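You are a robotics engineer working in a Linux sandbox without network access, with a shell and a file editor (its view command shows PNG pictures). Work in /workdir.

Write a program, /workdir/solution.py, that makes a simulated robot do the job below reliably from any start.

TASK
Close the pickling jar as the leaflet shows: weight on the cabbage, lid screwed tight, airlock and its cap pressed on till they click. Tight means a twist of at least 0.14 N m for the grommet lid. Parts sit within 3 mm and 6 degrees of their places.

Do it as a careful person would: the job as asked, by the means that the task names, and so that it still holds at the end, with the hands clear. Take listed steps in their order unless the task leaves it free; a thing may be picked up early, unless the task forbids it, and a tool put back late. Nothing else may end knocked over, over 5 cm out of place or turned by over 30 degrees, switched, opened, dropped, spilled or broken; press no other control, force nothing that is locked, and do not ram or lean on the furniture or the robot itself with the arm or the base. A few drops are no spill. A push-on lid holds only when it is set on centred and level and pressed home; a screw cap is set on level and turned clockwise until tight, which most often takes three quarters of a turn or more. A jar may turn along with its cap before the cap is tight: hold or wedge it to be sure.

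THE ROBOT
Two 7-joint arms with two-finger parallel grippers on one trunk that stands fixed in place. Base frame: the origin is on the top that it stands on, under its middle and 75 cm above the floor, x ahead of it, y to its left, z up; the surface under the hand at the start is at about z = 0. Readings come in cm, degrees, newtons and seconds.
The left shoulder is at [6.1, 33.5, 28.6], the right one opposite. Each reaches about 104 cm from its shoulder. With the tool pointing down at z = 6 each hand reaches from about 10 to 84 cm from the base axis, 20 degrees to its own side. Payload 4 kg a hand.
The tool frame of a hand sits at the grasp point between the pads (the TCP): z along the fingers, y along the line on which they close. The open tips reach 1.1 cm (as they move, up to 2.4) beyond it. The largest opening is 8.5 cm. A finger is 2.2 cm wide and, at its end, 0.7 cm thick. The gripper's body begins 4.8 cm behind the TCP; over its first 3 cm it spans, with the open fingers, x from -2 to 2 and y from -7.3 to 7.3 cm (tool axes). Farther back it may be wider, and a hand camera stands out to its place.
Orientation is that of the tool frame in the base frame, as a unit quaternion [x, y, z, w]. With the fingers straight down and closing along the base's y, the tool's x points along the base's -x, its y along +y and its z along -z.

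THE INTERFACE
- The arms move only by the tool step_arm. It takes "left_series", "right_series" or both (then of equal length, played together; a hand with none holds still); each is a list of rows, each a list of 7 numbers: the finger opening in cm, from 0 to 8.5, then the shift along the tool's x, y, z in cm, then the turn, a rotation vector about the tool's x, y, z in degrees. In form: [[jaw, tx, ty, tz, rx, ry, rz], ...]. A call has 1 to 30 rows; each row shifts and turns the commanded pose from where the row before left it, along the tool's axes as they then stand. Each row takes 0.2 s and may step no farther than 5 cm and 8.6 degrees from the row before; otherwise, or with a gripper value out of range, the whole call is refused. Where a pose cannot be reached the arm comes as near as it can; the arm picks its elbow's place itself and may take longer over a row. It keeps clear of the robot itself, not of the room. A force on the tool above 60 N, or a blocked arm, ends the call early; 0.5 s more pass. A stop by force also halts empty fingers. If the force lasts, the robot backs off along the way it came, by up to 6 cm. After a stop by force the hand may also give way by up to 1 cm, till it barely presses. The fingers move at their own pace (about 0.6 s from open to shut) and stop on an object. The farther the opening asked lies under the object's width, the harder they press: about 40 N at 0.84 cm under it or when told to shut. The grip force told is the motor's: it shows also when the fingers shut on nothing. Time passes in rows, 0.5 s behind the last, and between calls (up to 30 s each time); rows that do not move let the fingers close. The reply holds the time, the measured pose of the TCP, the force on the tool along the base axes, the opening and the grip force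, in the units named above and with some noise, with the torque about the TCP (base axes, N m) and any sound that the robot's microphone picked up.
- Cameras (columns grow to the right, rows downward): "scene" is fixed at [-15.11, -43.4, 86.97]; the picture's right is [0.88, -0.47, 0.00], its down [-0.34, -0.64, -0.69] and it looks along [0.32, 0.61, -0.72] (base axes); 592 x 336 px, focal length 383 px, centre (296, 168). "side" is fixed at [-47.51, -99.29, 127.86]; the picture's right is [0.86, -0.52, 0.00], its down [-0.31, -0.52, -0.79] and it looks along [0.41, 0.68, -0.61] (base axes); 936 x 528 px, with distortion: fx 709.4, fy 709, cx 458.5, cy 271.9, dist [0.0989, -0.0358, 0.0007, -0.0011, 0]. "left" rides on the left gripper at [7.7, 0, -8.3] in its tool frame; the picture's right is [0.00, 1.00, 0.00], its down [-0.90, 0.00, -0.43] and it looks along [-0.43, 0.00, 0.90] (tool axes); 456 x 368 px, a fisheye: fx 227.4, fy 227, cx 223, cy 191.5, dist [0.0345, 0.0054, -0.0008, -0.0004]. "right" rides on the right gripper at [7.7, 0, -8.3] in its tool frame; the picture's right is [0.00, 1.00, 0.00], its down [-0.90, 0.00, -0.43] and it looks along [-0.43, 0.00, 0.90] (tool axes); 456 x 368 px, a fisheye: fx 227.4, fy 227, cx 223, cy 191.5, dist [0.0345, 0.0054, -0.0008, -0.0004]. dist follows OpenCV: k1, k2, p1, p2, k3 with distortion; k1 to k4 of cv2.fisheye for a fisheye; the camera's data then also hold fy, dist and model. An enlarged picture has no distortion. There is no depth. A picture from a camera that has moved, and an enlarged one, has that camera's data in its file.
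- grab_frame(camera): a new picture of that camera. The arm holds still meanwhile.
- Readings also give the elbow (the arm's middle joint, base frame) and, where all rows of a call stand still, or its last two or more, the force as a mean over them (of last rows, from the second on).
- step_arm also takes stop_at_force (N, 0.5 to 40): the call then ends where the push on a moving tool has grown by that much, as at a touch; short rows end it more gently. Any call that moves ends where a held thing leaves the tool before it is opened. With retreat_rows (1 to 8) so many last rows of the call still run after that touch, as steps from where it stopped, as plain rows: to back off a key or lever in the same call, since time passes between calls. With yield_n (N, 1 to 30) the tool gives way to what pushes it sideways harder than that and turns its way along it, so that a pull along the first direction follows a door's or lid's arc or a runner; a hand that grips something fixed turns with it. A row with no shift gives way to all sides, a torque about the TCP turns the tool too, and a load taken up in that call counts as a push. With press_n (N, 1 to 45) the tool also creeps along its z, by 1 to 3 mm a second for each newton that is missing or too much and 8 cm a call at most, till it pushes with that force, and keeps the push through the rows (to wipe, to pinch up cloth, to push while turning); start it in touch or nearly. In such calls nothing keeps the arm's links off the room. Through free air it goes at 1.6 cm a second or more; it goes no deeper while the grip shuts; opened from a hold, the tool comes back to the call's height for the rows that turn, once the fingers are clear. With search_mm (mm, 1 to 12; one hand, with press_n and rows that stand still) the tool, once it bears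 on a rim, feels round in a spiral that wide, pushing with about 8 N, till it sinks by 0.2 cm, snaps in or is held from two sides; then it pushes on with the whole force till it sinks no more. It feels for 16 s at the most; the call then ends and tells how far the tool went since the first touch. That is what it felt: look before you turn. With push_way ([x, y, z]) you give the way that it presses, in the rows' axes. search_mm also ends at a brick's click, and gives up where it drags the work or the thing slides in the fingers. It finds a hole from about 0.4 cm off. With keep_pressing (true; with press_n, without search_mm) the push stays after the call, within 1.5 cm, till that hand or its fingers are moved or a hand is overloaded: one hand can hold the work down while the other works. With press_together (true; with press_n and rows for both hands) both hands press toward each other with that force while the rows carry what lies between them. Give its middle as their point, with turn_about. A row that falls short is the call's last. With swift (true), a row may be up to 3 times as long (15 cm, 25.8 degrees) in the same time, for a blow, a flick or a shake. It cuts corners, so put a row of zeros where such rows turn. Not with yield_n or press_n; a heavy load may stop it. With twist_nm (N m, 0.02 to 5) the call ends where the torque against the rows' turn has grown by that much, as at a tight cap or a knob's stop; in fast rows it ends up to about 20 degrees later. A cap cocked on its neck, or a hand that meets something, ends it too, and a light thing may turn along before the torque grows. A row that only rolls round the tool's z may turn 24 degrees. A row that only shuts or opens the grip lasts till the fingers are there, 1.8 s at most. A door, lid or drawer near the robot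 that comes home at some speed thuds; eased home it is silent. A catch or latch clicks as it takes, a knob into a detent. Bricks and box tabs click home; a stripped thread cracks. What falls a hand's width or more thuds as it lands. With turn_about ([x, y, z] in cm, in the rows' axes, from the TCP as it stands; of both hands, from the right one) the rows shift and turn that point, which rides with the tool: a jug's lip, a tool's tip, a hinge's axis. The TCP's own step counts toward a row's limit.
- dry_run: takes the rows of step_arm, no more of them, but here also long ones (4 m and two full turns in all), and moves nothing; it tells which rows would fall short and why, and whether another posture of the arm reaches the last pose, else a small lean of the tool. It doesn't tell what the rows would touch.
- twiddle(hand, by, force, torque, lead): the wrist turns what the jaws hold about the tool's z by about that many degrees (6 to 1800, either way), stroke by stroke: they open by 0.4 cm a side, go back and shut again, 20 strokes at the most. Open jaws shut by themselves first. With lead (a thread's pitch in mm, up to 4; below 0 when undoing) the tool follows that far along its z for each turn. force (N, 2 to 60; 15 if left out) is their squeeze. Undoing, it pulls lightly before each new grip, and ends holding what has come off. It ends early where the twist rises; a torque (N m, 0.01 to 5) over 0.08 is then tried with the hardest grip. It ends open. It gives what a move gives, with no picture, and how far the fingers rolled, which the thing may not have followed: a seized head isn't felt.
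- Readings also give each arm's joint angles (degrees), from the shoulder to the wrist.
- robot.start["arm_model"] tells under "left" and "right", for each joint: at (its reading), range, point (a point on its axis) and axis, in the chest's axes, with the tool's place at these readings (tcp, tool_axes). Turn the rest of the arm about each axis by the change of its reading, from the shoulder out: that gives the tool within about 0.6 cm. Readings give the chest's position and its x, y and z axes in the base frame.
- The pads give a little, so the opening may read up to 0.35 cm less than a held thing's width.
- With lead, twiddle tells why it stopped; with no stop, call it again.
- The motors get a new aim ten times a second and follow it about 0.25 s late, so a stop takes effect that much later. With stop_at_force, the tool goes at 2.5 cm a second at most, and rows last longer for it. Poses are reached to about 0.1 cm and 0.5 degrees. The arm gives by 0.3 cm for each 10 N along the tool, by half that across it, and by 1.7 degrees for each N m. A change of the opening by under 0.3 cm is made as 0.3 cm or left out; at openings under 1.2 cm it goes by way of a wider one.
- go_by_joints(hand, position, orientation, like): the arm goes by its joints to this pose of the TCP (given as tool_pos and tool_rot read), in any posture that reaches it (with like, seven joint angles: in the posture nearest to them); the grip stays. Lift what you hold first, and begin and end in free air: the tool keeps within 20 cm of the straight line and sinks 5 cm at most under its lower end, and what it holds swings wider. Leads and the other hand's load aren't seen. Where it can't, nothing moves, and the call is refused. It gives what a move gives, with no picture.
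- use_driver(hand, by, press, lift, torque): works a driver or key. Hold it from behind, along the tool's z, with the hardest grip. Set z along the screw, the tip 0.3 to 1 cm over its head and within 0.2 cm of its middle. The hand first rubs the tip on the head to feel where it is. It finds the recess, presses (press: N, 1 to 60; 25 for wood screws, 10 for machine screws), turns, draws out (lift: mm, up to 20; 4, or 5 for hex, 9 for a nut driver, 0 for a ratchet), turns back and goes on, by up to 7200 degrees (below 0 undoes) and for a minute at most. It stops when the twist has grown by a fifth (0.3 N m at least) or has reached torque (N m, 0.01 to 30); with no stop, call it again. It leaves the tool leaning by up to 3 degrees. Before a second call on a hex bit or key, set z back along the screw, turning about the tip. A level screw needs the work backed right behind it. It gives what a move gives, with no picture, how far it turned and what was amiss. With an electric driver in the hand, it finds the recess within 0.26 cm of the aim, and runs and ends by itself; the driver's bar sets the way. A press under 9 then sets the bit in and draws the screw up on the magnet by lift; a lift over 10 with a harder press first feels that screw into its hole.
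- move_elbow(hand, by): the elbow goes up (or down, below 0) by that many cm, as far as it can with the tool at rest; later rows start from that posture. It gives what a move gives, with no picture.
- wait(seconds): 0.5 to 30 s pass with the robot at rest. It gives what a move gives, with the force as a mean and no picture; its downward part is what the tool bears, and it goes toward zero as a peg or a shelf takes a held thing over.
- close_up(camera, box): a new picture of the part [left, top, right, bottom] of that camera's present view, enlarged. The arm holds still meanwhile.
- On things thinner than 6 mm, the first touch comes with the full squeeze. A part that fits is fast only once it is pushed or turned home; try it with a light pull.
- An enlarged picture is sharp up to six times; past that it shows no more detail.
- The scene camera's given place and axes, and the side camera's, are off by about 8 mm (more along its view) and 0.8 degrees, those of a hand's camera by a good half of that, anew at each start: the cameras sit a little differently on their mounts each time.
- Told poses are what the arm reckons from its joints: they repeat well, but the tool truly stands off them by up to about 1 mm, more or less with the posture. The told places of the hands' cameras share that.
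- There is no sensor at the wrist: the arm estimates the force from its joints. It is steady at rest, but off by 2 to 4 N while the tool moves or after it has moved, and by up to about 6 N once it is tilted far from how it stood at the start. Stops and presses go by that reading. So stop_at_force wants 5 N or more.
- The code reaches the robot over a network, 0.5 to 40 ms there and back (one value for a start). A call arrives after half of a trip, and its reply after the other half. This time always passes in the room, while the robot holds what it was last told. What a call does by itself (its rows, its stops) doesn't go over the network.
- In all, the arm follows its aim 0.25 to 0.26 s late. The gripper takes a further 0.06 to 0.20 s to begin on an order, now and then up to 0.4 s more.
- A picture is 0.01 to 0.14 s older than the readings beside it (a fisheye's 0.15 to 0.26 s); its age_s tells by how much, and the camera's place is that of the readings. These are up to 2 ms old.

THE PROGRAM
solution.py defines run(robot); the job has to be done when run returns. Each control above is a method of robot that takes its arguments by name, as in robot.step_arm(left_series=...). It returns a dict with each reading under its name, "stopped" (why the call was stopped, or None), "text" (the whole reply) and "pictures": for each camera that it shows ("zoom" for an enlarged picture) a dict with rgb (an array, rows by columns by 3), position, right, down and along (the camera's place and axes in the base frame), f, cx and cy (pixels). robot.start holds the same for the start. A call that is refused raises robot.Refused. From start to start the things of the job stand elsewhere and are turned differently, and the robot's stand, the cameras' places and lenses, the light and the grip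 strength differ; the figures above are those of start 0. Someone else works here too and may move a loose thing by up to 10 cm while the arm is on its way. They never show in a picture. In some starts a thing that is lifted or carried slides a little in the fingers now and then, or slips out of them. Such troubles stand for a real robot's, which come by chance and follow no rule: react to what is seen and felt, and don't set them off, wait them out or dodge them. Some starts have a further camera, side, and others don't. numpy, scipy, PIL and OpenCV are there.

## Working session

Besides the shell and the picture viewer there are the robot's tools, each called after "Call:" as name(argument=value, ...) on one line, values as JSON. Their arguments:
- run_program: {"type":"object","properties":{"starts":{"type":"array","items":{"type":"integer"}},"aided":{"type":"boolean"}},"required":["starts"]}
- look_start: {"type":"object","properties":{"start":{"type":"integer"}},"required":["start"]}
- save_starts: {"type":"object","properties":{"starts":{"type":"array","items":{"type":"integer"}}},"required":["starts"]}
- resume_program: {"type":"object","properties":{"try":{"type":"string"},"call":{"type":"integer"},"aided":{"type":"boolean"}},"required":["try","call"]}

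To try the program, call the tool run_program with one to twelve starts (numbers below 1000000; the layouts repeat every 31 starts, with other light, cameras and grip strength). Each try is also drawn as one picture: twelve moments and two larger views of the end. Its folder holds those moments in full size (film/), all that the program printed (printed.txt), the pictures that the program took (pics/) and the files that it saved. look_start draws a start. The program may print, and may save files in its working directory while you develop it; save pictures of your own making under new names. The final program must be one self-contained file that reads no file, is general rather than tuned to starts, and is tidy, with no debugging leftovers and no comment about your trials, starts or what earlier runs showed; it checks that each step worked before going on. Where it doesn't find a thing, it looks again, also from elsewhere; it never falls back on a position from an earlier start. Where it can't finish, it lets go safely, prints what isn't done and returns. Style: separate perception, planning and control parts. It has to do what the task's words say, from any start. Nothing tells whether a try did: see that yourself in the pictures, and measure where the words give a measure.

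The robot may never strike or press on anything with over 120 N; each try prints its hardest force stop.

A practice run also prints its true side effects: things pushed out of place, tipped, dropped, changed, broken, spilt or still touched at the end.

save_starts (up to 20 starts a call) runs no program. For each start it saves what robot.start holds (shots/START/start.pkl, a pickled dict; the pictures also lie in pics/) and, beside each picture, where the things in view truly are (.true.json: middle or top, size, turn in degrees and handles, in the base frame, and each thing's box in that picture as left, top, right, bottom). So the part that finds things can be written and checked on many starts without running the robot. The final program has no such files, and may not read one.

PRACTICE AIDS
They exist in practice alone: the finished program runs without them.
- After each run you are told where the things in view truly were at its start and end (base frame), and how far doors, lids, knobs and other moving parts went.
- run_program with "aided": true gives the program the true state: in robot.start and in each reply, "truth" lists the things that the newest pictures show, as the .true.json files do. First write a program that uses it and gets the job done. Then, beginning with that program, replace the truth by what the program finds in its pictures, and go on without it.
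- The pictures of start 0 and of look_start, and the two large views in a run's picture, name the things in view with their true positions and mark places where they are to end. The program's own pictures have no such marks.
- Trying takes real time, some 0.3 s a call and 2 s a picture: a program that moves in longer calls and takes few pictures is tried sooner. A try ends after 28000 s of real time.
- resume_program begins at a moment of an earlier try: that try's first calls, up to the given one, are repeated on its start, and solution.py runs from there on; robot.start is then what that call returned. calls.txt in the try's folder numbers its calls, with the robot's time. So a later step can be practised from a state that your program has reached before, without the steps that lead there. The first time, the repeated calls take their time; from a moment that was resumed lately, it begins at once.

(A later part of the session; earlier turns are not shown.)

```bash
cd /workdir && cat src/d_plan.py
```

```text
# ======================================================================================
# Planning
# ======================================================================================

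TRAVEL_HEIGHT = 33.0    # hand and load stay above this while the arm goes by its joints


class Arm:
    """Kinematics of one arm: a shoulder and a wrist of three joints each, and an elbow."""
    REACH = (25.0, 72.0)

    def __init__(self, start, side):
        model = start["arm_model"][side]
        chest = Pose(np.array(start["chest position"]), np.array(start["chest axes"]).T)
        self.side = side
        self.known = self.joints = np.array(model["at"])
        self.limits = np.array(model["range"]) + [4, -4]
        self.points = chest.outer(model["point"])
        self.joint_axes = unit(np.array(model["axis"]) @ chest.axes.T)
        self.tool = Pose(chest.outer(model["tcp"]), chest.axes @ np.array(model["tool_axes"]).T)
        self.upright, points, axes = self.forward(np.zeros(7))
        self.signs = np.sign(axes[:, 1] + axes[:, 2])
        self.shoulder = np.array([*points[0, :2], points[1, 2]])
        self.links = np.diff([*points[[1, 3, 5], 2], self.upright.origin[2]])

    def forward(self, joints):
        """The tool's pose, and a point on and the direction of each joint's axis."""
        frame, points, axes = Pose(np.zeros(3), np.eye(3)), [], []
        for point, axis, change in zip(self.points, self.joint_axes, joints - self.known):
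            points.append(frame.outer(point))
            axes.append(frame.axes @ axis)
            frame = frame.turned(turn(axes[-1] * change), points[-1])
        return Pose(frame.outer(self.tool.origin), frame.axes @ self.tool.axes), np.array(points), np.array(axes)

    def stretch(self, pose):
        return pose.origin - self.links[2] * pose.axes[:, 2] - self.shoulder

    def reaches(self, pose):
        return self.REACH[0] < norm(self.stretch(pose)) < self.REACH[1]

    def climb(self, pose, rise):
        """Poses that lead up by some height, bent toward or away from the shoulder where the reach ends."""
        poses = []
        for height in np.linspace(0, rise, 1 + int(np.ceil(max(rise, 0) / 7)))[1:]:
            stretch = self.stretch(pose) + height * UP
            level = stretch * [1, 1, 0]
            near, far = np.sqrt(np.maximum(np.add(self.REACH, (1, -1)) ** 2 - stretch[2] ** 2, 0))
            poses.append(pose.shifted(height * UP + unit(level) * np.clip(norm(level), near, far) - level))
        return poses

    def postures(self, pose, swivel):
        """Joint angles within the limits that reach a pose, with the elbow swung out by swivel."""
        upper, lower, _ = self.links
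        stretch = self.stretch(pose)
        span, way = norm(stretch), unit(stretch)
        along = (upper ** 2 - lower ** 2 + span ** 2) / (2 * span)
        elbow = along * way + np.sqrt(upper ** 2 - along ** 2) * turn(swivel * way) @ unit(UP - way * way[2])
        found = []
        for flip in (1, -1):
            first, second = self._bearing(elbow, flip)
            frame = turn(first * UP) @ turn(second * LEFT)
            third, fourth = self._bearing((stretch - elbow) @ frame, 1)
            rest = (frame @ turn(third * UP) @ turn(fourth * LEFT)).T @ pose.axes @ self.upright.axes.T
            for twist in (1, -1):
                fifth, sixth = self._bearing(rest[:, 2], twist)
                seventh = np.degrees(np.arctan2(twist * rest[2, 1], -twist * rest[2, 0]))
                found.append(self.signs * [first, second, third, fourth, fifth, sixth, seventh])
        return [joints for joints in found if self.slack(joints) > 0]

    @staticmethod
    def _bearing(way, sign):
        return np.degrees([np.arctan2(sign * way[1], sign * way[0]), sign * np.arctan2(norm(way[:2]), way[2])])

    def slack(self, joints):
        return min((joints - self.limits[:, 0]).min(), (self.limits[:, 1] - joints).min())

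    def follow(self, poses):
        """The easiest unbroken series of postures along poses, with its cost, or None."""
        spans = [norm(self.stretch(pose)) for pose in poses]
        spare = min(min(spans) - self.REACH[0], self.REACH[1] - max(spans))
        if spare < 0:
            return None
        for swivel in (0, 20, -20, 40, -40):
            choices, paths = [self.postures(pose, swivel) for pose in poses], []
            for first in choices[0] if all(choices) else []:
                path = [first]
                for choice in choices[1:]:
                    path.append(min(choice, key=lambda joints: np.abs(joints - path[-1]).sum()))
                path = np.array(path)
                if np.abs(np.diff(path[:, 4:], axis=0)).max(initial=0) < 40:
                    cost = (abs(swivel) / 25 + max(0, 3 - spare) / 2 + np.abs(path[:, [2, 4]]).max() / 100
                            + max(0, 20 - self.slack(path)) / 15 + max(0, 25 - np.abs(path[:, 5]).min()) / 10
                            + np.abs(first - self.joints).max() / 400)
                    paths.append((cost, path))
            if paths:
                return min(paths, key=lambda entry: entry[0])
        return None

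    def balls(self, joints):
        """The forearm and the wrist as balls in the base frame."""
        points = self.forward(joints)[1]
        return np.column_stack([np.linspace(points[3], points[5], 8), np.full(8, 6.5)])


class Bench:
    """What is known of the surroundings: the board, the parts, and the zones to keep out of."""

    def __init__(self, board=None, places=()):
        self.board = board
        self.places = dict(places)

    def without(self, part):
        return Bench(self.board, (entry for entry in self.places.items() if entry[0] is not part))

    def floor(self, point):
        """Height of the surface under a point."""
        on_board = self.board is None or np.all(np.abs(self.board.inner(point)[:2]) < BOARD_HALF)
        return BOARD_TOP if on_board else 0.0

    def floor_distance(self, points):
        board = box_distance(self.board.inner(points).T, (*-BOARD_HALF, -5), (*BOARD_HALF, BOARD_TOP))
        return np.minimum(points[:, 2], board)

    def fixture_distance(self, points):
        """Distance to the robot's stand, to the leaflet behind the board and to the rest of the table."""
        across, along, height = self.board.inner(points).T
        leaflet = np.maximum(0.94 * (BOARD_HALF[0] + 1 - across) + 0.34 * height, height - 28)
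        beyond = np.maximum(BOARD_HALF[1] + 21 - np.abs(along), height - 31)
        mirrored = np.column_stack([points[:, 0], np.abs(points[:, 1]), points[:, 2]])
        return np.min([leaflet, beyond,
                       box_distance((norm(points[:, :2]), height), (-5, -5), (5, 8.7)),
                       box_distance(points.T, (-11.5, -2.7, 8.5), (7.8, 2.7, 10.4)),
                       line_distance(points, (0, 0, 10), (-24, 0, 90)) - 2.5,
                       line_distance(mirrored, (6, 33, 0), (6, 33, 30)) - 4.7,
                       norm(mirrored - (6, 33, 28)) - 7.0,
                       SOCKET.distance(Place(self.board.outer(SOCKET_AT), UP), points)], axis=0)

    def clearance(self, balls, apart_from=None, floor=True):
        """The gap left between balls and the surroundings."""
        points = balls[:, :3]
        gaps = self.fixture_distance(points)
        if floor:
            gaps = np.minimum(gaps, self.floor_distance(points))
        for part, place in self.places.items():
            near = norm(points - part.middle(place)) < part.extent + balls[:, 3] + 3
            if part is not apart_from and near.any():
                gaps[near] = np.minimum(gaps[near], part.distance(place, points[near]))
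        return (gaps - balls[:, 3]).min()


def placed_balls(poses, balls):
    return np.vstack([np.column_stack([pose.outer(balls[:, :3]), balls[:, 3]]) for pose in poses])


def body_balls(width, load=None):
    hand = hand_balls(round(width, 1))
    return hand if load is None else np.vstack([hand, load.balls()])


def lowest_point(pose, width, load):
    balls = placed_balls([pose], body_balls(width, load))
    return (balls[:, 2] - balls[:, 3]).min()


def filled_in(poses, length=2.5):
    return poses[:1] + [step for a, b in zip(poses, poses[1:]) for step in a.steps_to(b, length, 15.0)]


def over(start, goal):
    """From one pose to another: first up, then across, then down."""
    rise = goal.origin[2] - start.origin[2]
    return [start.shifted(rise * UP) if rise > 0 else goal.shifted(-rise * UP), goal]


@dataclass(frozen=True, eq=False)
class Route:
    """Poses to go through, the first of them in free air."""
    arm: Arm
    poses: list
    lead: list          # the way down to them from the travelling height
    joints: np.ndarray  # the posture in which to begin that way
    cost: float


@dataclass(frozen=True)
class Grasp:
    """How a part is taken: where along it, and at what tilt of the fingers against its axis."""
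    part: Part
    hold: Hold
    tilt: float
    skew: float = 0.0   # a lying part may be met at a slant

    @property
    def span(self):
        """The opening at which the pads meet the part."""
        skew = np.radians(abs(self.skew))
        return (self.hold.width + 2.2 * np.sin(skew)) / np.cos(skew)

    @property
    def opening(self):
        return min(self.span + self.hold.play, OPEN)

    def pose(self, place, azimuth):
        axes = tool_axes(azimuth, self.tilt, place.axis)
        tilt = np.radians(abs(self.tilt))
        centre = place.at(self.hold.lowest + self.hold.reach * np.cos(tilt) + 1.1 * np.sin(tilt))
        pose = Pose(centre + (self.hold.reach - tip_reach(self.hold.width)) * axes[:, 2], axes)
        return pose.turned(turn(self.skew * UP), centre)

    def load(self):
        place = Place(np.zeros(3), UP)
        return Load(self.part, place.seen_from(replace(self, skew=0).pose(place, 0)), self.hold.width)


class Planner:
    """Finds grasps, viewpoints and routes that the arm can reach and that touch nothing."""

    def __init__(self, bench):
        self.bench = bench
        self.variety = 0.0      # lets other choices win, after the best ones have failed
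        self.dice = np.random.default_rng(0)

    def cheapest(self, options, check, count=1):
        """The best results of check over (cost, option) pairs, which are tried in order of their cost."""
        found = []
        options = [(cost + self.variety * self.dice.random() ** 0.2, option) for cost, option in options]
        for cost, option in sorted(options, key=lambda entry: entry[0]):
            if len(found) >= count + 9 or (len(found) >= count and cost + 0.7 > found[count - 1][0]):
                break
            route = check(option)
            if route is not None:
                found.append((cost + route.cost, option, route))
                found.sort(key=lambda entry: entry[0])
        return [(option, replace(route, cost=cost - self.variety)) for cost, option, route in found[:count]]

    def route(self, arm, poses, width, load=None, wanted=1.0, beyond=()):
        """Check a series of poses; those beyond it only have to be in reach. None if it cannot be done."""
        hand = body_balls(width)
        if not all(map(arm.reaches, poses)) or self.bench.clearance(placed_balls(poses[-1:], hand)) < 0:
            return None
        lead = [*arm.climb(poses[0], TRAVEL_HEIGHT - lowest_point(poses[0], width, load))[::-1], poses[0]]
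        dense = filled_in(lead + poses[1:])
        balls = placed_balls(dense, hand)
        if self.bench.clearance(balls) < 0:
            return None
        if load:
            along, at_end = (self.bench.clearance(placed_balls(series, load.balls()), load.part, False)
                             for series in (dense, dense[-1:]))
            if along < min(-0.25, at_end - 0.1):
                return None
        followed = arm.follow(dense + filled_in([poses[-1], *beyond])[1:])
        if followed is None:
            return None
        cost, path = followed
        gap = self.bench.clearance(np.vstack([balls[balls[:, 3] > 0.3], *map(arm.balls, path[::-3])]))
        return Route(arm, poses, lead, path[0], cost + 2 * max(0, wanted - gap) / wanted) if gap > 0 else None

    def crossings(self, arm, start, goal, width, load):
        """Ways on straight lines from one pose to another, the lowest first."""
        ends = [(pose, lowest_point(pose, width, load)) for pose in (start, goal)]
        for level in np.arange(max(height for _, height in ends), TRAVEL_HEIGHT + 4, 4.0):
            up, down = ([pose, *arm.climb(pose, level - height)] for pose, height in ends)
            across = filled_in([up[-1], down[-1]])
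            if (self.bench.clearance(placed_balls(across, body_balls(width, load))) > 1.0
                    and arm.follow(filled_in(up + down[::-1]))):
                yield up[1:] + down[::-1]

    def deliveries(self, arm, load, count=1):
        """Routes that bring a held part straight down onto its seat, or as near as it may be let go."""
        part = load.part
        seat = self.bench.places[JAR].raised(part.seat)
        unseen = is_hidden(CAMERA.origin, part.skin(load.place), load.width).mean()
        poor_view = 6 * max(0, unseen - 0.5) + max(0, angle(CAMERA.axes[:, 2], -load.place.axis) - 50) / 20

        def check(azimuth):
            pose = load.pose_for(seat, azimuth)
            for drop in np.arange(0, part.drop + 0.01, 0.15):
                if self.bench.clearance(placed_balls([pose.shifted(drop * UP)], body_balls(load.width + 1))) > 0:
                    poses = [pose.shifted(height * UP) for height in (part.entry + 1.5, drop)]
                    route = self.route(arm, poses, load.width + 1, wanted=1.5)
                    return route and replace(route, cost=route.cost + drop)
            return None

        return [route for _, route in self.cheapest([(poor_view, 140 * i) for i in range(18)], check, count)]

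    def set_downs(self, arm, load, count=1):
        """Routes that put a held part down on a free spot of the board."""
        part, bench = load.part, self.bench
        rests = [(8, tool_axes(0, 0) @ load.place.axis)] + [(0, UP)] * (part is not CUP)
        if part in (CUP, BELL):
            rests += [(1, axis) for axis in (LEFT, -LEFT, -AHEAD, AHEAD)]
        options = []
        for across, along in itertools.product((-7, -2, 3, 8), range(-20, 21, 5)):
            spot = bench.board.outer((across, along, BOARD_TOP))
            cramp = self.cramp(part, spot)
            for cost, axis in rests if cramp < 3.5 else []:
                place = Place(spot - axis * part.height / 2, axis)
                place = Place(place.foot + (BOARD_TOP - part.skin(place)[:, 2].min()) * UP, axis)
                poses = [load.pose_for(place, azimuth) for azimuth in range(0, 360, 30)]
                options += [(cost + cramp + (angle(pose.axes[:, 2], -UP) / 40) ** 2, pose) for pose in poses]
        found = self.cheapest(options, lambda pose: self.route(arm, [pose.shifted(3 * UP), pose], load.width + 2, load), count)
        return [route for _, route in found]

    def pickups(self, arms, part, holds, skews, onward, count=3):
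        """Ways to take a part from which onward(arm, load) finds a route: (grasp, route) pairs."""
        place, known = self.bench.places[part], {}

        def check(option):
            arm, grasp, azimuth, slanting = option
            key, pose = (arm, grasp.hold, grasp.tilt), grasp.pose(place, azimuth)
            start = pose.shifted(6 * (-pose.axes[:, 2] if slanting else UP))
            if known.get(key) == [] or not arm.reaches(pose) or not self.fits_round(grasp, start, pose):
                return None
            route = self.route(arm, [start, pose], grasp.opening, grasp.load())
            if route and key not in known:
                known[key] = onward(arm, grasp.load())
            return replace(route, cost=route.cost + known[key][0].cost) if route and known[key] else None

        options = []
        tilts = (0, 5, 10, 15, 20, 27, 35, 45, 55, 65, 73, 81, 90, 99, 107, 115, 125)
        for tilt, azimuth in itertools.product({*tilts, *(-tilt for tilt in tilts)}, range(0, 360, 10)):
            axes = tool_axes(azimuth, tilt, place.axis)
            lean, roll = angle(axes[:, 2], -UP), abs(angle(axes[:, 1], UP) - 90)
            if lean < 60 and roll < 35:
                for hold, skew, (arm, extra) in itertools.product(holds, skews, arms):
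                    cost = extra + hold.cost + roll / 12 + (lean / 35) ** 2 + abs(tilt) / 30 + abs(skew) / 10
                    options += [(cost + 0.3 * slanting, (arm, Grasp(part, hold, tilt, skew), azimuth, slanting))
                                for slanting in range(1 + (lean > 8))]
        return [(option[1], route) for option, route in self.cheapest(options, check, count)]

    def to_the_jar(self, arms, part):
        """Ways to take a part so that it can be put in its place."""
        return self.pickups(arms, part, part.holds, (0,), self.deliveries)

    def into_the_open(self, arms, part):
        """Ways to take a part that is hard to get at, only to put it down where there is more room."""
        skews = (0, 15, -15, 28, -28, 40, -40) if self.bench.places[part].tilt > 60 else (0,)
        return self.pickups(arms, part, part.rough_holds or part.holds, skews, self.set_downs)

    def rakes(self, arms, part):
        """Ways to draw a part that cannot be taken toward more room with a fingertip: (opening, route) pairs."""
        place = self.bench.places[part]
        middle, skin, floor = part.middle(place), part.skin(place), self.bench.floor(part.middle(place))
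        rest = Planner(self.bench.without(part))

        def check(option):
            arm, width, touching, way, length = option
            hand = body_balls(width)[:, :3]
            starts = (touching.shifted(-back * way) for back in np.arange(0.5, 7, 0.4))
            start = next((pose for pose in starts if part.distance(place, pose.outer(hand)).min() > 0.4), None)
            for above in [] if start is None else [start.shifted(3 * UP), start.shifted(2 * UP - 5 * start.axes[:, 2])]:
                poses = [above, start, *(pose.shifted((length + 0.4) * way) for pose in (start, above))]
                route = self.route(arm, poses[:2], width) and rest.route(arm, poses, width)
                if route:
                    return route
            return None

        moves, options = [], []
        for way, length in itertools.product(map(heading, range(0, 360, 15)), (3, 6)):
            swept = np.vstack([skin + step * way for step in range(1, length + 1)])
            free = rest.bench.clearance(np.column_stack([swept, np.zeros(len(swept))]), None, False) > 0.3
            gain = self.cramp(part, middle) - self.cramp(part, middle + length * way)
            if free and gain > 0.3 and self.bench.floor_distance(swept).min() > -0.2:
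                moves.append((2 * abs(np.sin(2 * np.radians(angle(way, place.axis)))) - 2 * gain, way, length))
        for (arm, extra), azimuth, tilt, finger, lift in itertools.product(arms, range(0, 360, 15), range(-50, 51, 10), (0, 1, -1), (0.1, 1.0)):
            axes, width = tool_axes(azimuth, tilt), OPEN * abs(finger)
            pose = Pose(middle - axes @ (0, finger * OPEN / 2, tip_reach(width)), axes)
            pose = pose.shifted((floor + lift - lowest_point(pose, width, None)) * UP)
            if arm.reaches(pose) and rest.bench.clearance(placed_balls([pose], body_balls(width))) > 0:
                options += [(cost + extra + lift + (tilt / 35) ** 2, (arm, width, pose, way, length)) for cost, way, length in moves]
        return [(option[1], route) for option, route in self.cheapest(options, check, 3)]

    def cramp(self, part, spot):
        """How awkward a spot is for a part: near other things, or close under a shoulder."""
        room = self.bench.clearance(np.array([[*spot[:2], 3.0, part.extent]]), part, False)
        return max(0, 9 - room) / 2 + max(0, 30 - np.hypot(spot[0] - 6, abs(spot[1]) - 33)) / 8

    def fits_round(self, grasp, start, pose):
        """Whether the open fingers get round the part, and close, without meeting anything."""
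        closed = placed_balls([pose], body_balls(grasp.hold.width))
        return (self.bench.clearance(closed, grasp.part) > 0
                and self.bench.clearance(placed_balls(start.steps_to(pose, 1.0, 15.0)[2:], body_balls(grasp.opening))) > 0)

    def viewpoint(self, arm, part, choices, width, load=None, distance=22.0, then=()):
        """A route from a pose in which the hand's camera sees a part clearly, on through further poses.

        choices lists (cost, tool axes).
        """
        place = self.bench.places[part]
        skin, middle = part.skin(place), place.at(part.height * 0.6)
        others = [(other, there) for other, there in self.bench.places.items() if norm((there.foot - place.foot)[:2]) > 2]

        def check(pose):
            rays = unit(CAMERA.inner(pose.inner(skin)))
            if (np.any(np.abs(rays[:, :2]) > (0.8, 0.7))
                    or is_hidden(CAMERA.origin, pose.inner(skin), width, load).mean() > 0.03
                    or self.bench.clearance(placed_balls([pose], body_balls(width, load))) < 1.2):
                return None
            poses = [pose, *over(pose, then[0])] if then else [pose]
            route = self.route(arm, poses, width, load, 1.0 if then else 3.0, then[1:])
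            if route is None:
                return None
            eye = pose.outer(CAMERA.origin)
            rays = (eye + (skin - eye) * np.linspace(0.2, 0.95, 24)[:, None, None]).reshape(-1, 3)
            gaps = np.min([self.bench.fixture_distance(rays), *(other.distance(there, rays) for other, there in others)], axis=0)
            blocked = (gaps < 0).reshape(24, -1).any(axis=0).mean()
            return replace(route, poses=poses + list(then[1:]), cost=route.cost + 10 * blocked) if blocked < 0.4 else None

        options, best_slant = [], 36 if part is JAR else 18
        for (cost, axes), upward, sideways, extra in itertools.product(choices, (0, 9, 18, 27), (0, -20, 20, -36, 36), (0, 6, 12, 20)):
            way = axes @ CAMERA.axes @ turn(upward * AHEAD) @ turn(sideways * LEFT) @ UP
            slant = angle(way, -UP)
            if slant < 62:
                pose = Pose(middle - (distance + extra) * way - axes @ CAMERA.origin, axes)
                options.append((cost + extra / 6 + abs(sideways) / 30 + ((slant - best_slant) / 18) ** 2, pose))
        found = self.cheapest(options, check)
        return found[0][1] if found else None

    def from_above(self, arms, part, hold, sweeps=(0,), count=3):
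        """Ways to meet a part on the jar from above and turn clockwise by a sweep: (grasp, sweep, route)."""
        place = self.bench.places[part]

        def check(option):
            arm, grasp, azimuth, sweep = option
            poses = [grasp.pose(place, azimuth - turned) for turned in range(0, sweep + 1, 15)]
            return self.route(arm, [poses[0].shifted(3.5 * UP), *poses], grasp.opening, wanted=2.0)

        options = [(extra + abs(tilt) / 4 + (max(sweeps) - sweep) / 40, (arm, Grasp(part, hold, tilt), azimuth, sweep))
                   for arm, extra in arms for tilt in (0, 5, -5, 10, -10, 20, -20, 30, -30)
                   for sweep in sweeps for azimuth in range(0, 360, 30)]
        return [(option[1], option[3], route) for option, route in self.cheapest(options, check, count)]

    def swing_is_clear(self, arm, goal, width, load):
        """Whether hand and load stay clear while the joints go evenly to a posture."""
        poses = [arm.forward(joints)[0] for joints in np.linspace(arm.joints, goal, 25)]
        return self.bench.clearance(placed_balls(poses, body_balls(width, load))) > 0.5
```

```bash
cd /workdir && cat src/e_ctl.py src/dev_log.py; cat lg.sh build.sh
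```

```text
# ======================================================================================
# Control
# ======================================================================================

class Trouble(Exception):
    """A step did not go as it should."""


class Hand:
    """Moves one arm and its gripper, and reads what they feel."""

    def __init__(self, robot, side, planner):
        self.robot, self.side, self.planner = robot, side, planner
        self.arm = Arm(robot.start, side)
        self.eye = Eye(robot, self, planner.bench)
        self.reply = robot.start
        self.jaw = OPEN
        self.load = None
        self.tries = 0          # how often the load has been brought to the jar in this grip
        self.settled = True
        self.parked = False
        self.pushing = False
        self.clicked = False
        self.way_out = None

    def reading(self, name):
        return np.array(self.reply[f"{self.side}_{name}"], float)

    @property
    def pose(self):
        return Pose(self.reading("tool_pos"), Rotation.from_quat(self.reading("tool_rot")).as_matrix())

    @property
    def width(self):
        return float(self.reading("gripper_width"))

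    @property
    def load_place(self):
        return self.load.place.carried_by(self.pose)

    def call(self, control, **arguments):
        """Use one of the robot's controls, and note what was heard and whether the load is still there."""
        self.reply, self.settled = control(**arguments), False
        self.arm.joints = self.reading("joint angles")
        sounds = " ".join(line for line in self.reply["text"].splitlines() if line.startswith("heard"))
        self.clicked |= "snap" in sounds or "click" in sounds
        if self.load and self.width < self.load.width - 0.45:
            part, self.load = self.load.part, None
            raise Trouble(f"the {part.name} is no longer in the fingers")
        return not self.reply["stopped"]

    def rest(self):
        """Let the arm settle, unless it has done so since it last moved."""
        if not self.settled:
            self.call(self.robot.wait, seconds=0.5)
            self.settled = True

    def run_rows(self, rows, **options):
        """Play rows; True if they ran to their end."""
        return all(self.call(self.robot.step_arm, **{f"{self.side}_series": rows[first:first + 30]}, **options)
                   for first in range(0, len(rows), 30))

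    def rows(self, goals, length=4.0, degrees=8.0):
        rows, pose = [], self.pose
        for goal in goals:
            for step in pose.steps_to(goal, length, degrees):
                shift, roll = pose.inner(step.origin), turn_vector(pose.axes.T @ step.axes)
                rows.append([self.jaw, *map(float, shift), *map(float, roll)])
                pose = step
        return rows

    def still(self, count):
        return [[self.jaw, 0, 0, 0, 0, 0, 0]] * count

    def can_follow(self, goals):
        answer = self.robot.dry_run(**{f"{self.side}_series": self.rows(goals, 100.0, 30.0)[:30]})
        return not answer.get(f"{self.side} hand would fall short")

    def move(self, *goals, length=3.0):
        """Go through poses in free air."""
        if not self.run_rows(self.rows(goals, length)) or norm(self.pose.origin - goals[-1].origin) > 0.6:
            self.rest()
            raise Trouble(f"the {self.side} hand did not get where it was sent")

    def feel(self, goal, length, force=6.0):
        """Go slowly toward a pose; True if something was met on the way."""
        for _ in range(4):
            before = self.pose.origin
            if self.run_rows(self.rows([goal], length), stop_at_force=force):
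                return norm(self.pose.origin - goal.origin) > 0.5
            if norm(self.pose.origin - before) < 0.15:
                break
        return True

    def set_jaw(self, width):
        if abs(width - self.jaw) > 0.01:
            self.jaw = float(width)
            self.run_rows(self.still(2))

    def grip(self, grasp):
        """Close on a part; the opening tells whether it is there."""
        load = grasp.load()
        self.set_jaw(max(load.width - 1.0, 0))
        if not load.width - 0.4 < self.width < grasp.span + 0.4:
            self.release(2.0)
            raise Trouble(f"the fingers did not close on the {load.part.name}")
        self.load, self.tries = load, 0

    def press(self, force, rows, **options):
        """Push straight down with a force while the rows play."""
        self.pushing = True
        return self.run_rows(rows, press_n=force, push_way=(-UP @ self.pose.axes).tolist(), **options)

    def ease(self):
        """Take the push off, so that the hand does not sink when it lets go."""
        if self.pushing:
            self.press(3, self.still(12))
            self.pushing = False

    def release(self, clearance):
        self.ease()
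        width, self.load = self.width, None
        self.set_jaw(min(width + clearance, OPEN))

    def twist(self, pivot, degrees, force, **options):
        """Turn clockwise about the upright through a point while pressing down; True if it ran to its end."""
        turns = np.linspace(0, -degrees, 1 + int(np.ceil(degrees / 5)))[1:]
        rows = self.rows([self.pose.turned(turn(step * UP), pivot) for step in turns])
        return self.press(force, rows + self.still(2 if degrees < 10 else 0), **options)

    def back_out(self):
        """Take any push off, and go back the way the hand came in."""
        self.ease()
        way_out, self.way_out = self.way_out, None
        if way_out:
            self.run_rows(self.rows([way_out], 1.5))

    def rise(self, height=TRAVEL_HEIGHT):
        self.back_out()
        missing = height - lowest_point(self.pose, self.width, self.load)
        if missing > 0.7:
            self.run_rows(self.rows(self.arm.climb(self.pose, missing)))

    def can_swing(self, joints):
        return self.planner.swing_is_clear(self.arm, joints, self.width, self.load)

    def swing(self, joints, splits=2):
        """Go by the joints to a posture in free air, in shorter legs if the robot refuses a long one."""
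        self.parked = False
        pose, halfway = self.arm.forward(joints)[0], (self.arm.joints + joints) / 2
        try:
            return self.call(self.robot.go_by_joints, hand=self.side, position=pose.origin.tolist(),
                             orientation=Rotation.from_matrix(pose.axes).as_quat().tolist(), like=joints.tolist())
        except self.robot.Refused:
            return splits > 0 and self.can_swing(joints) and self.swing(halfway, splits - 1) and self.swing(joints, splits - 1)

    def go_high(self, position):
        followed = self.arm.follow([Pose(np.array(position, float), tool_axes(0, 0))])
        return followed is not None and self.swing(followed[1][0])

    def go_home(self):
        return self.go_high((32, 0.7 * self.arm.shoulder[1], 45))

    def park(self):
        """Stand by, high up and to the arm's own side."""
        if not self.parked:
            spot = (22, 2 * self.arm.shoulder[1], 50)
            self.rise(TRAVEL_HEIGHT + 6)
            self.parked = self.go_high(spot) or (self.go_home() and self.go_high(spot))

    def enter(self, route):
        """Travel to the first pose of a route; False if the arm cannot get there or cannot follow it.

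        A load goes low and on straight lines where that is possible.
        """
        self.back_out()
        crossings = self.planner.crossings(self.arm, self.pose, route.poses[0], self.width, self.load) if self.load else []
        way = next((poses for poses in crossings if self.can_follow(poses + route.poses[1:])), None)
        if way is None:
            self.rise()
            way = route.lead
            arrived = self.can_swing(route.joints) and self.swing(route.joints) or self.go_home() and self.swing(route.joints)
            if not (arrived and self.can_follow(way + route.poses[1:])):
                return False
        self.move(*way)
        return True

# ---- dev logging (never in the final file)
import time as _t, pickle as _pk
np.set_printoptions(precision=2,suppress=True,linewidth=200)
_N={JAR:'pickling jar',WEIGHT:'pickle weight',LID:'grommet lid',CUP:'airlock cup',BELL:'float bell',CAP:'vent cap'}
_F=open('log.txt','w');_T={};_S={'n':0,'clock':0,'t0':_t.time()}
def _log(*a): print('%6.1f %4.0f #%d'%(_S['clock'],_t.time()-_S['t0'],_S['n']),*a,file=_F,flush=True)
class _R:
    def __init__(s,r): s.r=r;s.start=r.start;s.Refused=r.Refused;_T.update({t['name']:t for t in r.start.get('truth',[])})
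    def __getattr__(s,n):
        def call(**k):
            _S['n']+=1
            try: a=getattr(s.r,n)(**k)
            except s.Refused as e: _log('  REFUSED',n,str(e)[:200]);raise
            _S['clock']=a.get('clock',_S['clock'])
            for t in a.get('truth',[]) or []:
                o=_T.get(t['name'])
                if o and t['name'] in _N.values() and n in('close_up','grab_frame') and norm(np.subtract(o['centre'],t['centre']))>1 and max(o['centre'][2],t['centre'][2])<9: _log('  TRUTH MOVED',t['name'],o['centre'],t['centre'])
                _T[t['name']]=t
            ex=[l[:90] for l in a['text'].splitlines() if l.startswith(('heard','stopped','the '))]
            if n=='step_arm' and (ex or len(k)>1):
                h='left' if 'left_series' in k else 'right'
                _log('    step',len(k[h+'_series']),{x:y for x,y in k.items() if 'series' not in x and x!='push_way'},a[h+'_tool_pos'],'F',a[h+'_wrist_force'],'T',a[h+'_torque'][2],'w',a[h+'_gripper_width'],ex or '')
            elif ex or (n=='dry_run' and any('short' in x and a[x] for x in a)): _log('    ',n,ex or a['text'][:300])
            return a
        return call
_K=[]
def _fitlog(tag,eye,part,f):
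    t=_T.get(_N[part]);e=''
    if t: e='err %s true tilt %s'%(part.middle(f.place)-t['centre'],t.get('tilt'))+(' offjar %s'%(np.subtract(t['centre'],_T[_N[JAR]]['centre'])[:2]) if t['centre'][2]>10 else '')
    _log('   fit',tag,part.name,'q%.2f s%.2f'%(f.quality,f.score),f.place.foot,'t%.1f'%f.place.tilt,e,eye.hand.side[0],eye.hand.arm.joints.round().astype(int).tolist())
    if f.view is not None:
        ed=visible_edges(part,f.place,f.view.camera.origin,eye.fitter(f.view,part).covered);im=f.view.rgb[...,::-1].astype(np.uint8).copy()
        for p,tt in zip(f.view.project(ed.points),ed.tints): cv2.circle(im,(int(p[0]*16),int(p[1]*16)),16,(255,0,0) if tt=='shade' else (0,255,0),-1,cv2.LINE_AA,4)
        h=eye.hand;v=f.view
        _K.append(dict(n=_S['n'],tag=tag,part=part.name,rgb=cv2.imencode('.png',v.rgb.astype(np.uint8))[1],told=(v.told.origin,v.told.axes),focal=v.focal,centre=v.centre,error=v.mount.error.copy(),known=v.mount.known,pose=(h.pose.origin,h.pose.axes),width=h.width,side=h.side,joints=h.arm.joints,
          load=h.load and (h.load.part.name,h.load.place.foot,h.load.place.axis,h.load.width),places={p.name:(q.foot,q.axis) for p,q in eye.bench.places.items()},board=(eye.bench.board.origin,eye.bench.board.axes),fit=(f.place.foot,f.place.axis,f.quality),truth=t,all={k:(x['centre'],x.get('tilt')) for k,x in _T.items() if k in _N.values()},seated=[p.name for p in _S['job'].seated]))
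        cv2.imwrite('fit%03d_%s_%s.jpg'%(_S['n'],tag,part.name.split()[-1]),im)
def _wrap(c,n,after=None,before=None):
    f=getattr(c,n)
    def g(s,*a,**k):
        if before: before(s,*a,**k)
        t=_t.time();r=f(s,*a,**k)
        if after: after(s,r,_t.time()-t,*a,**k)
        return r
    setattr(c,n,g)
_wrap(Eye,'measure',lambda s,r,t,part,*a,**k:_fitlog('see',s,part,r))
_wrap(Eye,'held',lambda s,r,t:_fitlog('held',s,s.hand.load.part,r))
_wrap(Mount,'calibrate',lambda s,r,t,*a:_log('  calib',s.error,r))
_wrap(Planner,'pickups',lambda s,r,t,arms,p,h,k,on,*a:_log(' pickups',p.name,on.__name__,'%.0fs'%t,[(ro.arm.side,g.hold.width,g.tilt,g.skew,round(float(ro.cost),1)) for g,ro in r]))
_wrap(Planner,'from_above',lambda s,r,t,*a:_log(' from_above','%.0fs'%t,[(ro.arm.side,g.tilt,sw,round(float(ro.cost),1)) for g,sw,ro in r]))
_wrap(Planner,'viewpoint',lambda s,r,t,arm,p,*a,**k:_log('  viewpoint',p.name,'%.1fs'%t,r and round(r.cost,1)) if r is None or t>3 else 0)
_wrap(Planner,'rakes',lambda s,r,t,*a:_log(' rakes','%.0fs'%t,[(ro.arm.side,w,ro.poses[1].origin,ro.poses[2].origin,round(float(ro.cost),1)) for w,ro in r]))
_wrap(Job,'centre_weight',before=lambda s:_log('RECENTRE',s.off_centre(WEIGHT)))
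_wrap(Job,'press_home',before=lambda s,p:_log('PRESS_HOME'))
_wrap(Job,'check',lambda s,r,t,h,p:_log('  checked',p.name,s.off_centre(p)))
_wrap(Hand,'enter',lambda s,r,t,ro:0 if r else _log('  enter failed',ro.poses[0].origin))
_wrap(Hand,'grip',lambda s,r,t,l:_log('  grip',s.side,l.part.name,s.width,s.pose.origin))
_wrap(Job,'stroke',lambda s,r,t,*a:_log('  stroke twist %.2f lid z %.2f'%(r,s.bench.places[LID].foot[2])))
_wrap(Job,'let_go',before=lambda s,h,*a:_log('  let go',h.load.part.name,'off %.2f'%s.standing_off(h)))
_wrap(Job,'attempt',before=lambda s,st,r:_log('STEP',getattr(st,'__name__',None) or st.args[0].name))
_wrap(Job,'do',before=lambda s:_S.update(job=s))
_wrap(Hand,'move',lambda s,r,t,*g,**k:_log('    move err',s.pose.origin-g[-1].origin) if s.load or norm(s.pose.origin-g[-1].origin)>.2 else 0)
_wrap(Hand,'swing',lambda s,r,t,*g:_log('    swing with load',r) if s.load else 0)
_init=Trouble.__init__
def _ti(s,*a): _log('TROUBLE',*a);_init(s,*a)
Trouble.__init__=_ti
_run=run
def run(robot):
    try: _run(_R(robot));_log('END')
    except Exception:
        import traceback;_log('CRASH',traceback.format_exc())
    finally: _pk.dump(_K,open('fits.pkl','wb'))
#!/bin/sh
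# lg.sh RUN FROM TO : compact log
awk -v a=${2:-0} -v b=${3:-99999} '{n=substr($3,2)+0; if(n>=a && n<=b) print}' /workdir/runs/$1/log.txt | sed -e "s/stopped in row \([0-9]*\) ([a-z]* hand): the \([a-z]*\).*/stop \1 \2/" -e "s/'stop_at_force'/saf/" -e 's/  */ /g' | cut -c1-${4:-170}
#!/bin/sh
cd /workdir; cat src/a_geo.py src/b_parts.py src/c_see.py src/d_plan.py src/e_ctl.py src/f_job.py > solution.py
for x in "$@"; do cat src/dev_$x.py >> solution.py; done
python3 -c "import ast;ast.parse(open('/workdir/solution.py').read())"
```

```bash
cd /workdir && for s in 15 12; do echo "=== $s"; ./lg.sh 026_start$s 0 9999 210 | grep -E "STEP|TROUBLE|checked|let go|fit held|fit see float|RECENTRE|PRESS|rakes|MOVED|END|stroke|pickups|offjar" | awk '/STEP lay_weight/{p=1} p' ; done
```

```text
=== 15
 88.5 94 #59 STEP lay_weight
 88.5 95 #59 pickups weight deliveries 1s [('right', 1.8, 0, 0, 1.1), ('right', 1.8, 0, 0, 1.2), ('right', 1.8, 0, 0, 1.2)]
 105.8 113 #74 fit held weight q1.00 s0.86 [40.19 7.13 6.97] t0.9 err [-0.09 0.04 -0.03] true tilt 0 r [49, 40, -1, 85, 1, 55, 0]
 113.8 125 #82 fit held weight q1.00 s0.85 [26.81 7.01 16.49] t0.4 err [-0.09 0.02 -0.01] true tilt 1 offjar [-0.1 0. ] r [56, 25, -10, 94, 5, 61, 13]
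 118.4 132 #85 let go weight off -0.04
 127.8 141 #94 fit see weight q1.00 s0.86 [26.95 6.86 10.33] t0.1 err [-0.05 -0.03 0.03] true tilt 0 offjar [ 0. -0.1] r [60, 20, -3, 92, 1, 68, -18]
 127.8 141 #94 checked weight [ 0.03 -0.1 0. ]
 127.8 141 #94 STEP screw_on
 127.8 142 #94 pickups lid deliveries 1s [('right', 4.5, 0, 0, 2.4), ('right', 4.5, 0, 0, 2.4), ('right', 4.5, 0, 0, 2.4)]
 145.6 160 #108 fit held lid q0.99 s0.79 [38.36 20.48 6.89] t1.0 err [-0.04 0.01 -0.11] true tilt 0 r [58, 53, -2, 59, 2, 68, -10]
 153.6 172 #116 fit held lid q1.00 s0.82 [26.9 6.94 16.4 ] t0.4 err [-0.1 -0.07 -0.1 ] true tilt 1 offjar [0. 0.] r [51, 25, -16, 94, 7, 61, 31]
 158.2 179 #120 let go lid off 0.49
 167.7 188 #128 fit see lid q1.00 s0.85 [26.95 7.01 13.92] t0.2 err [-0.05 0.01 0.02] true tilt 0 offjar [0. 0.] r [62, 19, -1, 87, 0, 74, -18]
 167.7 188 #128 checked lid [0. 0. 0.]
 174.3 195 #135 fit see lid q1.00 s0.87 [26.94 6.98 13.92] t0.2 err [-0.06 -0.02 0.02] true tilt 0 offjar [0. 0.] r [60, 19, -2, 93, 1, 69, -3]
 196.4 229 #144 stroke twist -0.02 lid z 13.76
 215.6 263 #151 stroke twist 0.03 lid z 13.60
 234.4 295 #158 stroke twist 0.05 lid z 13.44
 250.5 327 #165 stroke twist 0.85 lid z 13.33
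 260.3 336 #172 fit see lid q1.00 s0.85 [26.92 7.24 13.32] t0.2 err [-0.07 0.05 0.02] true tilt 0 offjar [0. 0.] r [62, 19, -1, 88, 0, 73, -18]
 260.3 336 #172 checked lid [0. 0. 0.]
 260.3 336 #172 STEP airlock cup
 260.3 337 #172 pickups airlock cup deliveries 1s [('right', 3.5, 81, 0, 6.5), ('right', 3.5, 90, 0, 6.6), ('right', 3.5, 81, 0, 7.2)]
 279.2 357 #186 fit held airlock cup q0.96 s0.79 [15.3 16.38 8.76] t90.0 err [-0.09 -0.01 -0.05] true tilt 90 r [69, 47, -2, 75, -7, 65, -43]
 300.4 388 #194 fit see lid q1.00 s0.77 [26.96 7.03 13.29] t0.1 err [-0.03 -0.17 -0.01] true tilt 0 offjar [0. 0.] r [6, 57, -1, 133, 112, -76, 8]
 304.7 395 #198 fit held airlock cup q0.98 s0.87 [27.03 6.94 18.76] t0.5 err [ 0.02 -0.02 -0.14] true tilt 1 offjar [ 0. -0.2] r [15, 43, -6, 117, 106, -81, -21]
 304.7 396 #199 fit see lid q1.00 s0.88 [27.02 7.1 13.32] t0.0 err [ 0.02 -0.1 0.02] true tilt 0 offjar [0. 0.] r [15, 43, -6, 117, 106, -81, -21]
 318.3 421 #206 let go airlock cup off -0.17
 336.8 440 #215 fit see lid q1.00 s0.83 [26.92 7.26 13.32] t0.3 err [-0.07 0.07 0.02] true tilt 0 offjar [0. 0.] r [61, 18, -3, 82, 1, 80, -19]
 336.8 440 #216 fit see airlock cup q1.00 s0.96 [26.91 7.23 14.33] t0.4 err [-0.08 0.06 0.03] true tilt 0 offjar [0. 0.] r [61, 18, -3, 82, 1, 80, -19]
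 336.8 440 #216 checked airlock cup [-0.01 -0.03 0. ]
 336.8 440 #216 STEP float bell
 336.8 441 #216 pickups float bell deliveries 1s [('right', 0.8, -107, 0, 17.3)]
 336.8 449 #216 pickups float bell set_downs 8s [('right', 2.1, -90, 0, 7.1), ('right', 2.1, -99, 0, 7.3), ('right', 2.1, -99, 0, 7.6)]
 355.4 464 #223 fit see float bell q1.00 s0.93 [16.16 24.42 1.03] t89.6 err [-0.04 -0.08 0.05] true tilt 90 r [90, 34, -1, 105, 1, 31, -93]
 392.1 502 #239 fit see float bell q0.99 s0.81 [32.99 -9.91 2.2 ] t91.0 err [-0.14 -0.01 0.05] true tilt 88 r [43, 20, -1, 115, 0, 45, 2]
 392.1 506 #239 pickups float bell deliveries 4s [('right', 0.8, -81, 0, 8.4), ('right', 0.8, -81, 0, 8.8), ('right', 0.8, -90, 0, 9.6)]
 410.6 520 #246 fit see float bell q1.00 s0.84 [33.04 -9.91 2.02] t87.1 err [-0.05 -0.02 0.05] true tilt 88 r [51, 30, 1, 108, 8, 50, -145]
 419.2 529 #253 fit held float bell q1.00 s0.84 [ 33.12 -10.34 7.75] t84.8 err [ 0.03 -0.05 -0.11] true tilt 88 r [48, 30, -1, 110, 6, 45, -143]
 425.2 538 #257 fit see lid q1.00 s0.81 [27.05 7.15 13.33] t0.2 err [ 0.05 -0.06 0.03] true tilt 0 offjar [0. 0.] r [95, 55, 106, 90, -54, 103, -175]
 431.2 547 #262 fit held float bell q0.86 s0.69 [26.69 7.87 25.21] t9.0 err [-0.23 0.5 -0.02] true tilt 4 offjar [ 0.1 -0.2] r [43, 37, 35, 117, -80, 106, -26]
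 431.2 547 #262 fit see lid q0.00 s0.00 [27.05 7.15 13.32] t0.0 err [ 0.05 -0.05 0.02] true tilt 0 offjar [0. 0.] r [43, 37, 35, 117, -80, 106, -26]
 435.8 552 #264 let go float bell off 1.35
 446.4 562 #272 fit see lid q1.00 s0.83 [26.92 7.23 13.33] t0.4 err [-0.07 0.03 0.03] true tilt 0 offjar [0. 0.] r [62, 18, 0, 79, 0, 83, -17]
 446.4 563 #273 fit see float bell q0.98 s0.78 [27.02 7.05 18.12] t0.2 err [-0.08 0.05 0.02] true tilt 0 offjar [ 0.1 -0.2] r [62, 18, 0, 79, 0, 83, -17]
 446.4 563 #273 checked float bell [ 0.1 -0.18 0. ]
 446.4 563 #273 STEP vent cap
 446.4 564 #273 pickups vent cap deliveries 1s [('right', 4.3, 0, 0, 2.7), ('right', 4.3, 0, 0, 2.7), ('right', 4.3, 0, 0, 2.7)]
 463.6 583 #287 fit held vent cap q0.95 s0.90 [20.5 -9.35 6.92] t0.3 err [-0.1 -0.05 -0.08] true tilt 0 r [57, 18, -2, 134, 1, 28, 1]
 467.8 593 #291 fit see lid q1.00 s0.77 [27.01 7.2 13.32] t0.3 err [ 0.02 -0. 0.02] true tilt 0 offjar [0. 0.] r [46, 21, -4, 91, 2, 68, 50]
 471.3 601 #295 fit held vent cap q0.93 s0.91 [27. 7.09 25.16] t0.1 err [ 0. -0.11 -0.14] true tilt 0 offjar [0. 0.] r [58, 21, -5, 86, 2, 73, 36]
 471.3 602 #296 fit see lid q1.00 s0.75 [26.95 7.21 13.32] t0.2 err [-0.05 0.02 0.02] true tilt 0 offjar [0. 0.] r [58, 21, -5, 86, 2, 73, 36]
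 483.2 632 #303 let go vent cap off -0.21
 494.8 651 #312 fit see lid q1.00 s0.84 [26.93 7.25 13.33] t0.4 err [-0.06 -0.04 0.03] true tilt 0 offjar [0. 0.] r [62, 18, -1, 75, 0, 87, -18]
 494.8 652 #313 fit see vent cap q1.00 s0.89 [26.95 7.28 22.32] t0.0 err [-0.05 -0.02 0.02] true tilt 0 offjar [0. 0.] r [62, 18, -1, 75, 0, 87, -18]
 494.8 652 #313 checked vent cap [0.02 0.03 0. ]
 494.8 652 #313 STEP leave
 494.8 652 #313 END
=== 12
 104.3 107 #59 STEP lay_weight
 104.3 108 #59 pickups weight deliveries 0s [('right', 1.8, 0, 0, 2.0), ('right', 1.8, 0, 0, 2.0), ('right', 1.8, 0, 0, 2.0)]
 124.6 128 #74 fit held weight q1.00 s0.92 [ 34.31 -21.73 7.06] t0.3 err [-0.08 -0.03 -0.14] true tilt 0 r [31, 18, 12, 129, -6, 34, -64]
 133.4 141 #82 fit held weight q0.97 s0.89 [21.95 -3.11 16.47] t0.5 err [ 0.04 -0.1 -0.13] true tilt 1 offjar [-0.1 0. ] r [53, 12, -10, 114, 3, 54, -45]
 138.3 147 #85 let go weight off -0.05
 147.7 157 #94 fit see weight q1.00 s0.87 [22.02 -3.02 10.32] t0.0 err [ 0.02 -0.02 0.02] true tilt 0 offjar [0. 0.] r [50, 7, -14, 110, 2, 64, -20]
 147.7 157 #94 checked weight [-0.02 0.04 0. ]
 147.7 157 #94 STEP screw_on
 147.7 157 #94 pickups lid deliveries 1s [('right', 4.5, 0, 0, 0.7), ('right', 4.5, 0, 0, 0.7), ('right', 4.5, 0, 0, 0.7)]
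 165.9 176 #108 fit held lid q1.00 s0.81 [25.57 14.7 7.06] t0.5 err [ 0.07 -0.08 -0.14] true tilt 0 r [66, 39, -2, 88, 2, 53, 10]
 174.3 189 #116 fit held lid q1.00 s0.82 [22.06 -3.08 16.45] t0.2 err [ 0.06 -0.08 -0.05] true tilt 0 offjar [0. 0.] r [54, 12, -10, 114, 2, 54, 36]
 178.9 197 #120 let go lid off 0.50
 189.0 206 #128 fit see lid q1.00 s0.84 [22.03 -3.06 13.92] t0.1 err [ 0.03 -0.06 0.02] true tilt 0 offjar [0. 0.] r [55, 4, -8, 105, 1, 70, -18]
 189.0 206 #128 checked lid [0. 0. 0.]
 195.6 213 #135 fit see lid q1.00 s0.88 [22.03 -3.06 13.91] t0.1 err [ 0.03 -0.06 0.01] true tilt 0 offjar [0. 0.] r [59, 5, -2, 111, 0, 65, -2]
 218.5 256 #144 stroke twist 0.05 lid z 13.76
 238.0 294 #151 stroke twist 0.03 lid z 13.60
 256.8 325 #158 stroke twist 0.13 lid z 13.44
 271.6 355 #165 stroke twist 0.33 lid z 13.33
 282.2 364 #172 fit see lid q1.00 s0.85 [22.06 -2.98 13.32] t0.1 err [ 0.06 -0.08 0.02] true tilt 0 offjar [0. 0.] r [66, 4, 4, 106, 0, 69, -16]
 282.2 364 #172 checked lid [0. 0. 0.]
 282.2 364 #172 STEP airlock cup
 282.2 366 #172 pickups airlock cup deliveries 2s []
 282.2 373 #172 pickups airlock cup set_downs 7s [('right', 3.5, 99, 0, 8.6), ('right', 3.5, -107, 0, 8.9), ('right', 3.5, 107, 0, 8.9)]
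 327.3 420 #195 pickups airlock cup deliveries 3s [('right', 3.5, 90, 0, 6.3), ('right', 3.5, 81, 0, 6.5), ('right', 3.5, 81, 0, 7.2)]
 351.2 442 #209 fit held airlock cup q1.00 s0.90 [28.6 8.29 8.71] t90.4 err [ 0.04 -0.11 -0.12] true tilt 91 r [63, 41, -2, 87, 1, 52, 24]
 358.7 453 #213 fit see lid q1.00 s0.91 [22.04 -2.99 13.32] t0.1 err [ 0.04 -0.09 0.02] true tilt 0 offjar [0. 0.] r [84, 8, 18, 101, -3, 71, -111]
 377.9 480 #219 TROUBLE the arm cannot bring the airlock cup to the jar
 393.4 503 #224 fit see lid q1.00 s0.92 [22.05 -2.99 13.33] t0.1 err [ 0.05 -0.09 0.03] true tilt 0 offjar [0. 0.] r [68, 8, -2, 101, 1, 71, -115]
 410.6 527 #233 fit held airlock cup q0.93 s0.83 [22.13 -3.07 18.7 ] t6.7 err [ 0.06 0.07 -0.13] true tilt 7 offjar [ 0.3 -0.7] r [2, 50, -1, 130, 117, -90, 0]
 410.6 528 #234 fit see lid q0.00 s0.00 [22.05 -2.99 13.32] t0.0 err [ 0.05 -0.09 0.02] true tilt 0 offjar [0. 0.] r [2, 50, -1, 130, 117, -90, 0]
 424.4 551 #241 let go airlock cup off -0.20
 445.2 570 #250 fit see lid q1.00 s0.85 [22.07 -3. 13.32] t0.3 err [ 0.08 -0.09 0.02] true tilt 0 offjar [0. 0.] r [61, 3, -2, 100, 0, 77, -18]
 445.2 571 #251 fit see airlock cup q1.00 s0.96 [22.06 -3.02 14.33] t0.1 err [ 0.06 -0.11 0.03] true tilt 0 offjar [0. 0.] r [61, 3, -2, 100, 0, 77, -18]
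 445.2 571 #251 checked airlock cup [-0.01 -0.02 0. ]
 445.2 571 #251 STEP float bell
 445.2 573 #251 pickups float bell deliveries 1s [('right', 0.8, 0, 0, 4.0), ('right', 0.8, -5, 0, 4.4), ('right', 0.8, 5, 0, 4.8)]
 458.8 584 #258 fit see float bell q1.00 s0.88 [12.63 -8.04 1.1 ] t0.1 err [ 0.03 -0.04 0. ] true tilt 0 r [72, 11, -5, 134, 1, 35, 93]
 467.6 594 #265 fit held float bell q1.00 s0.94 [12.64 -7.96 7.13] t1.0 err [0. 0.01 0.02] true tilt 1 r [72, 10, -4, 134, 1, 36, 94]
 473.6 602 #269 fit see lid q1.00 s0.93 [22.09 -2.98 13.31] t0.1 err [ 0.09 -0.08 0.01] true tilt 0 offjar [0. 0.] r [62, 12, 9, 102, -2, 67, 129]
 476.8 607 #273 fit held float bell q1.00 s0.91 [22.05 -3.09 25. ] t0.8 err [ 0.05 -0.05 -0. ] true tilt 1 offjar [ 0. -0.1] r [66, 6, 5, 99, -1, 76, 119]
 476.8 608 #274 fit see lid q1.00 s0.82 [22.04 -2.96 13.33] t0.2 err [ 0.04 -0.06 0.03] true tilt 0 offjar [0. 0.] r [66, 6, 5, 99, -1, 76, 119]
 481.2 614 #276 let go float bell off 1.39
 494.7 625 #284 fit see lid q1.00 s0.84 [22.09 -3.01 13.32] t0.3 err [ 0.09 -0.1 0.02] true tilt 0 offjar [0. 0.] r [65, 2, 3, 98, 0, 80, -17]
 494.7 626 #285 fit see float bell q0.99 s0.86 [22.24 -3.08 18.12] t0.1 err [ 0.04 -0.07 0.02] true tilt 0 offjar [ 0.2 -0.1] r [65, 2, 3, 98, 0, 80, -17]
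 494.7 626 #285 checked float bell [ 0.15 -0.07 0. ]
 494.7 626 #285 STEP vent cap
 494.7 628 #285 pickups vent cap deliveries 1s [('right', 4.3, -15, 0, 3.0), ('right', 4.3, -15, 0, 3.1), ('right', 4.3, -15, 0, 3.1)]
 514.0 648 #299 fit held vent cap q1.00 s0.91 [ 22.95 -26.64 7.16] t0.5 err [-0.04 -0.04 -0.14] true tilt 0 r [20, 18, -1, 137, 0, 40, -1]
 519.2 659 #303 fit see lid q1.00 s0.84 [22.07 -3. 13.32] t0.1 err [ 0.07 -0.09 0.02] true tilt 0 offjar [0. 0.] r [43, 12, -26, 102, 13, 80, 28]
 522.5 666 #307 fit held vent cap q1.00 s0.88 [22.03 -2.96 25.22] t5.8 err [ 0.05 -0.16 -0.19] true tilt 8 offjar [0. 0.] r [48, 18, -27, 94, 14, 84, 22]
 522.5 666 #308 fit see lid q1.00 s0.83 [22.06 -2.99 13.31] t0.0 err [ 0.06 -0.09 0.01] true tilt 0 offjar [0. 0.] r [48, 18, -27, 94, 14, 84, 22]
 535.0 695 #314 let go vent cap off -0.20
 545.9 714 #323 fit see lid q1.00 s0.85 [22.08 -2.98 13.33] t0.4 err [ 0.09 -0.08 0.03] true tilt 0 offjar [0. 0.] r [56, 2, -6, 94, 1, 84, -18]
 545.9 714 #324 fit see vent cap q1.00 s0.88 [22.08 -2.97 22.32] t0.0 err [ 0.08 -0.07 0.02] true tilt 0 offjar [0. 0.] r [56, 2, -6, 94, 1, 84, -18]
 545.9 714 #324 checked vent cap [0. 0.01 0. ]
 545.9 714 #324 STEP leave
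 545.9 714 #324 END
```

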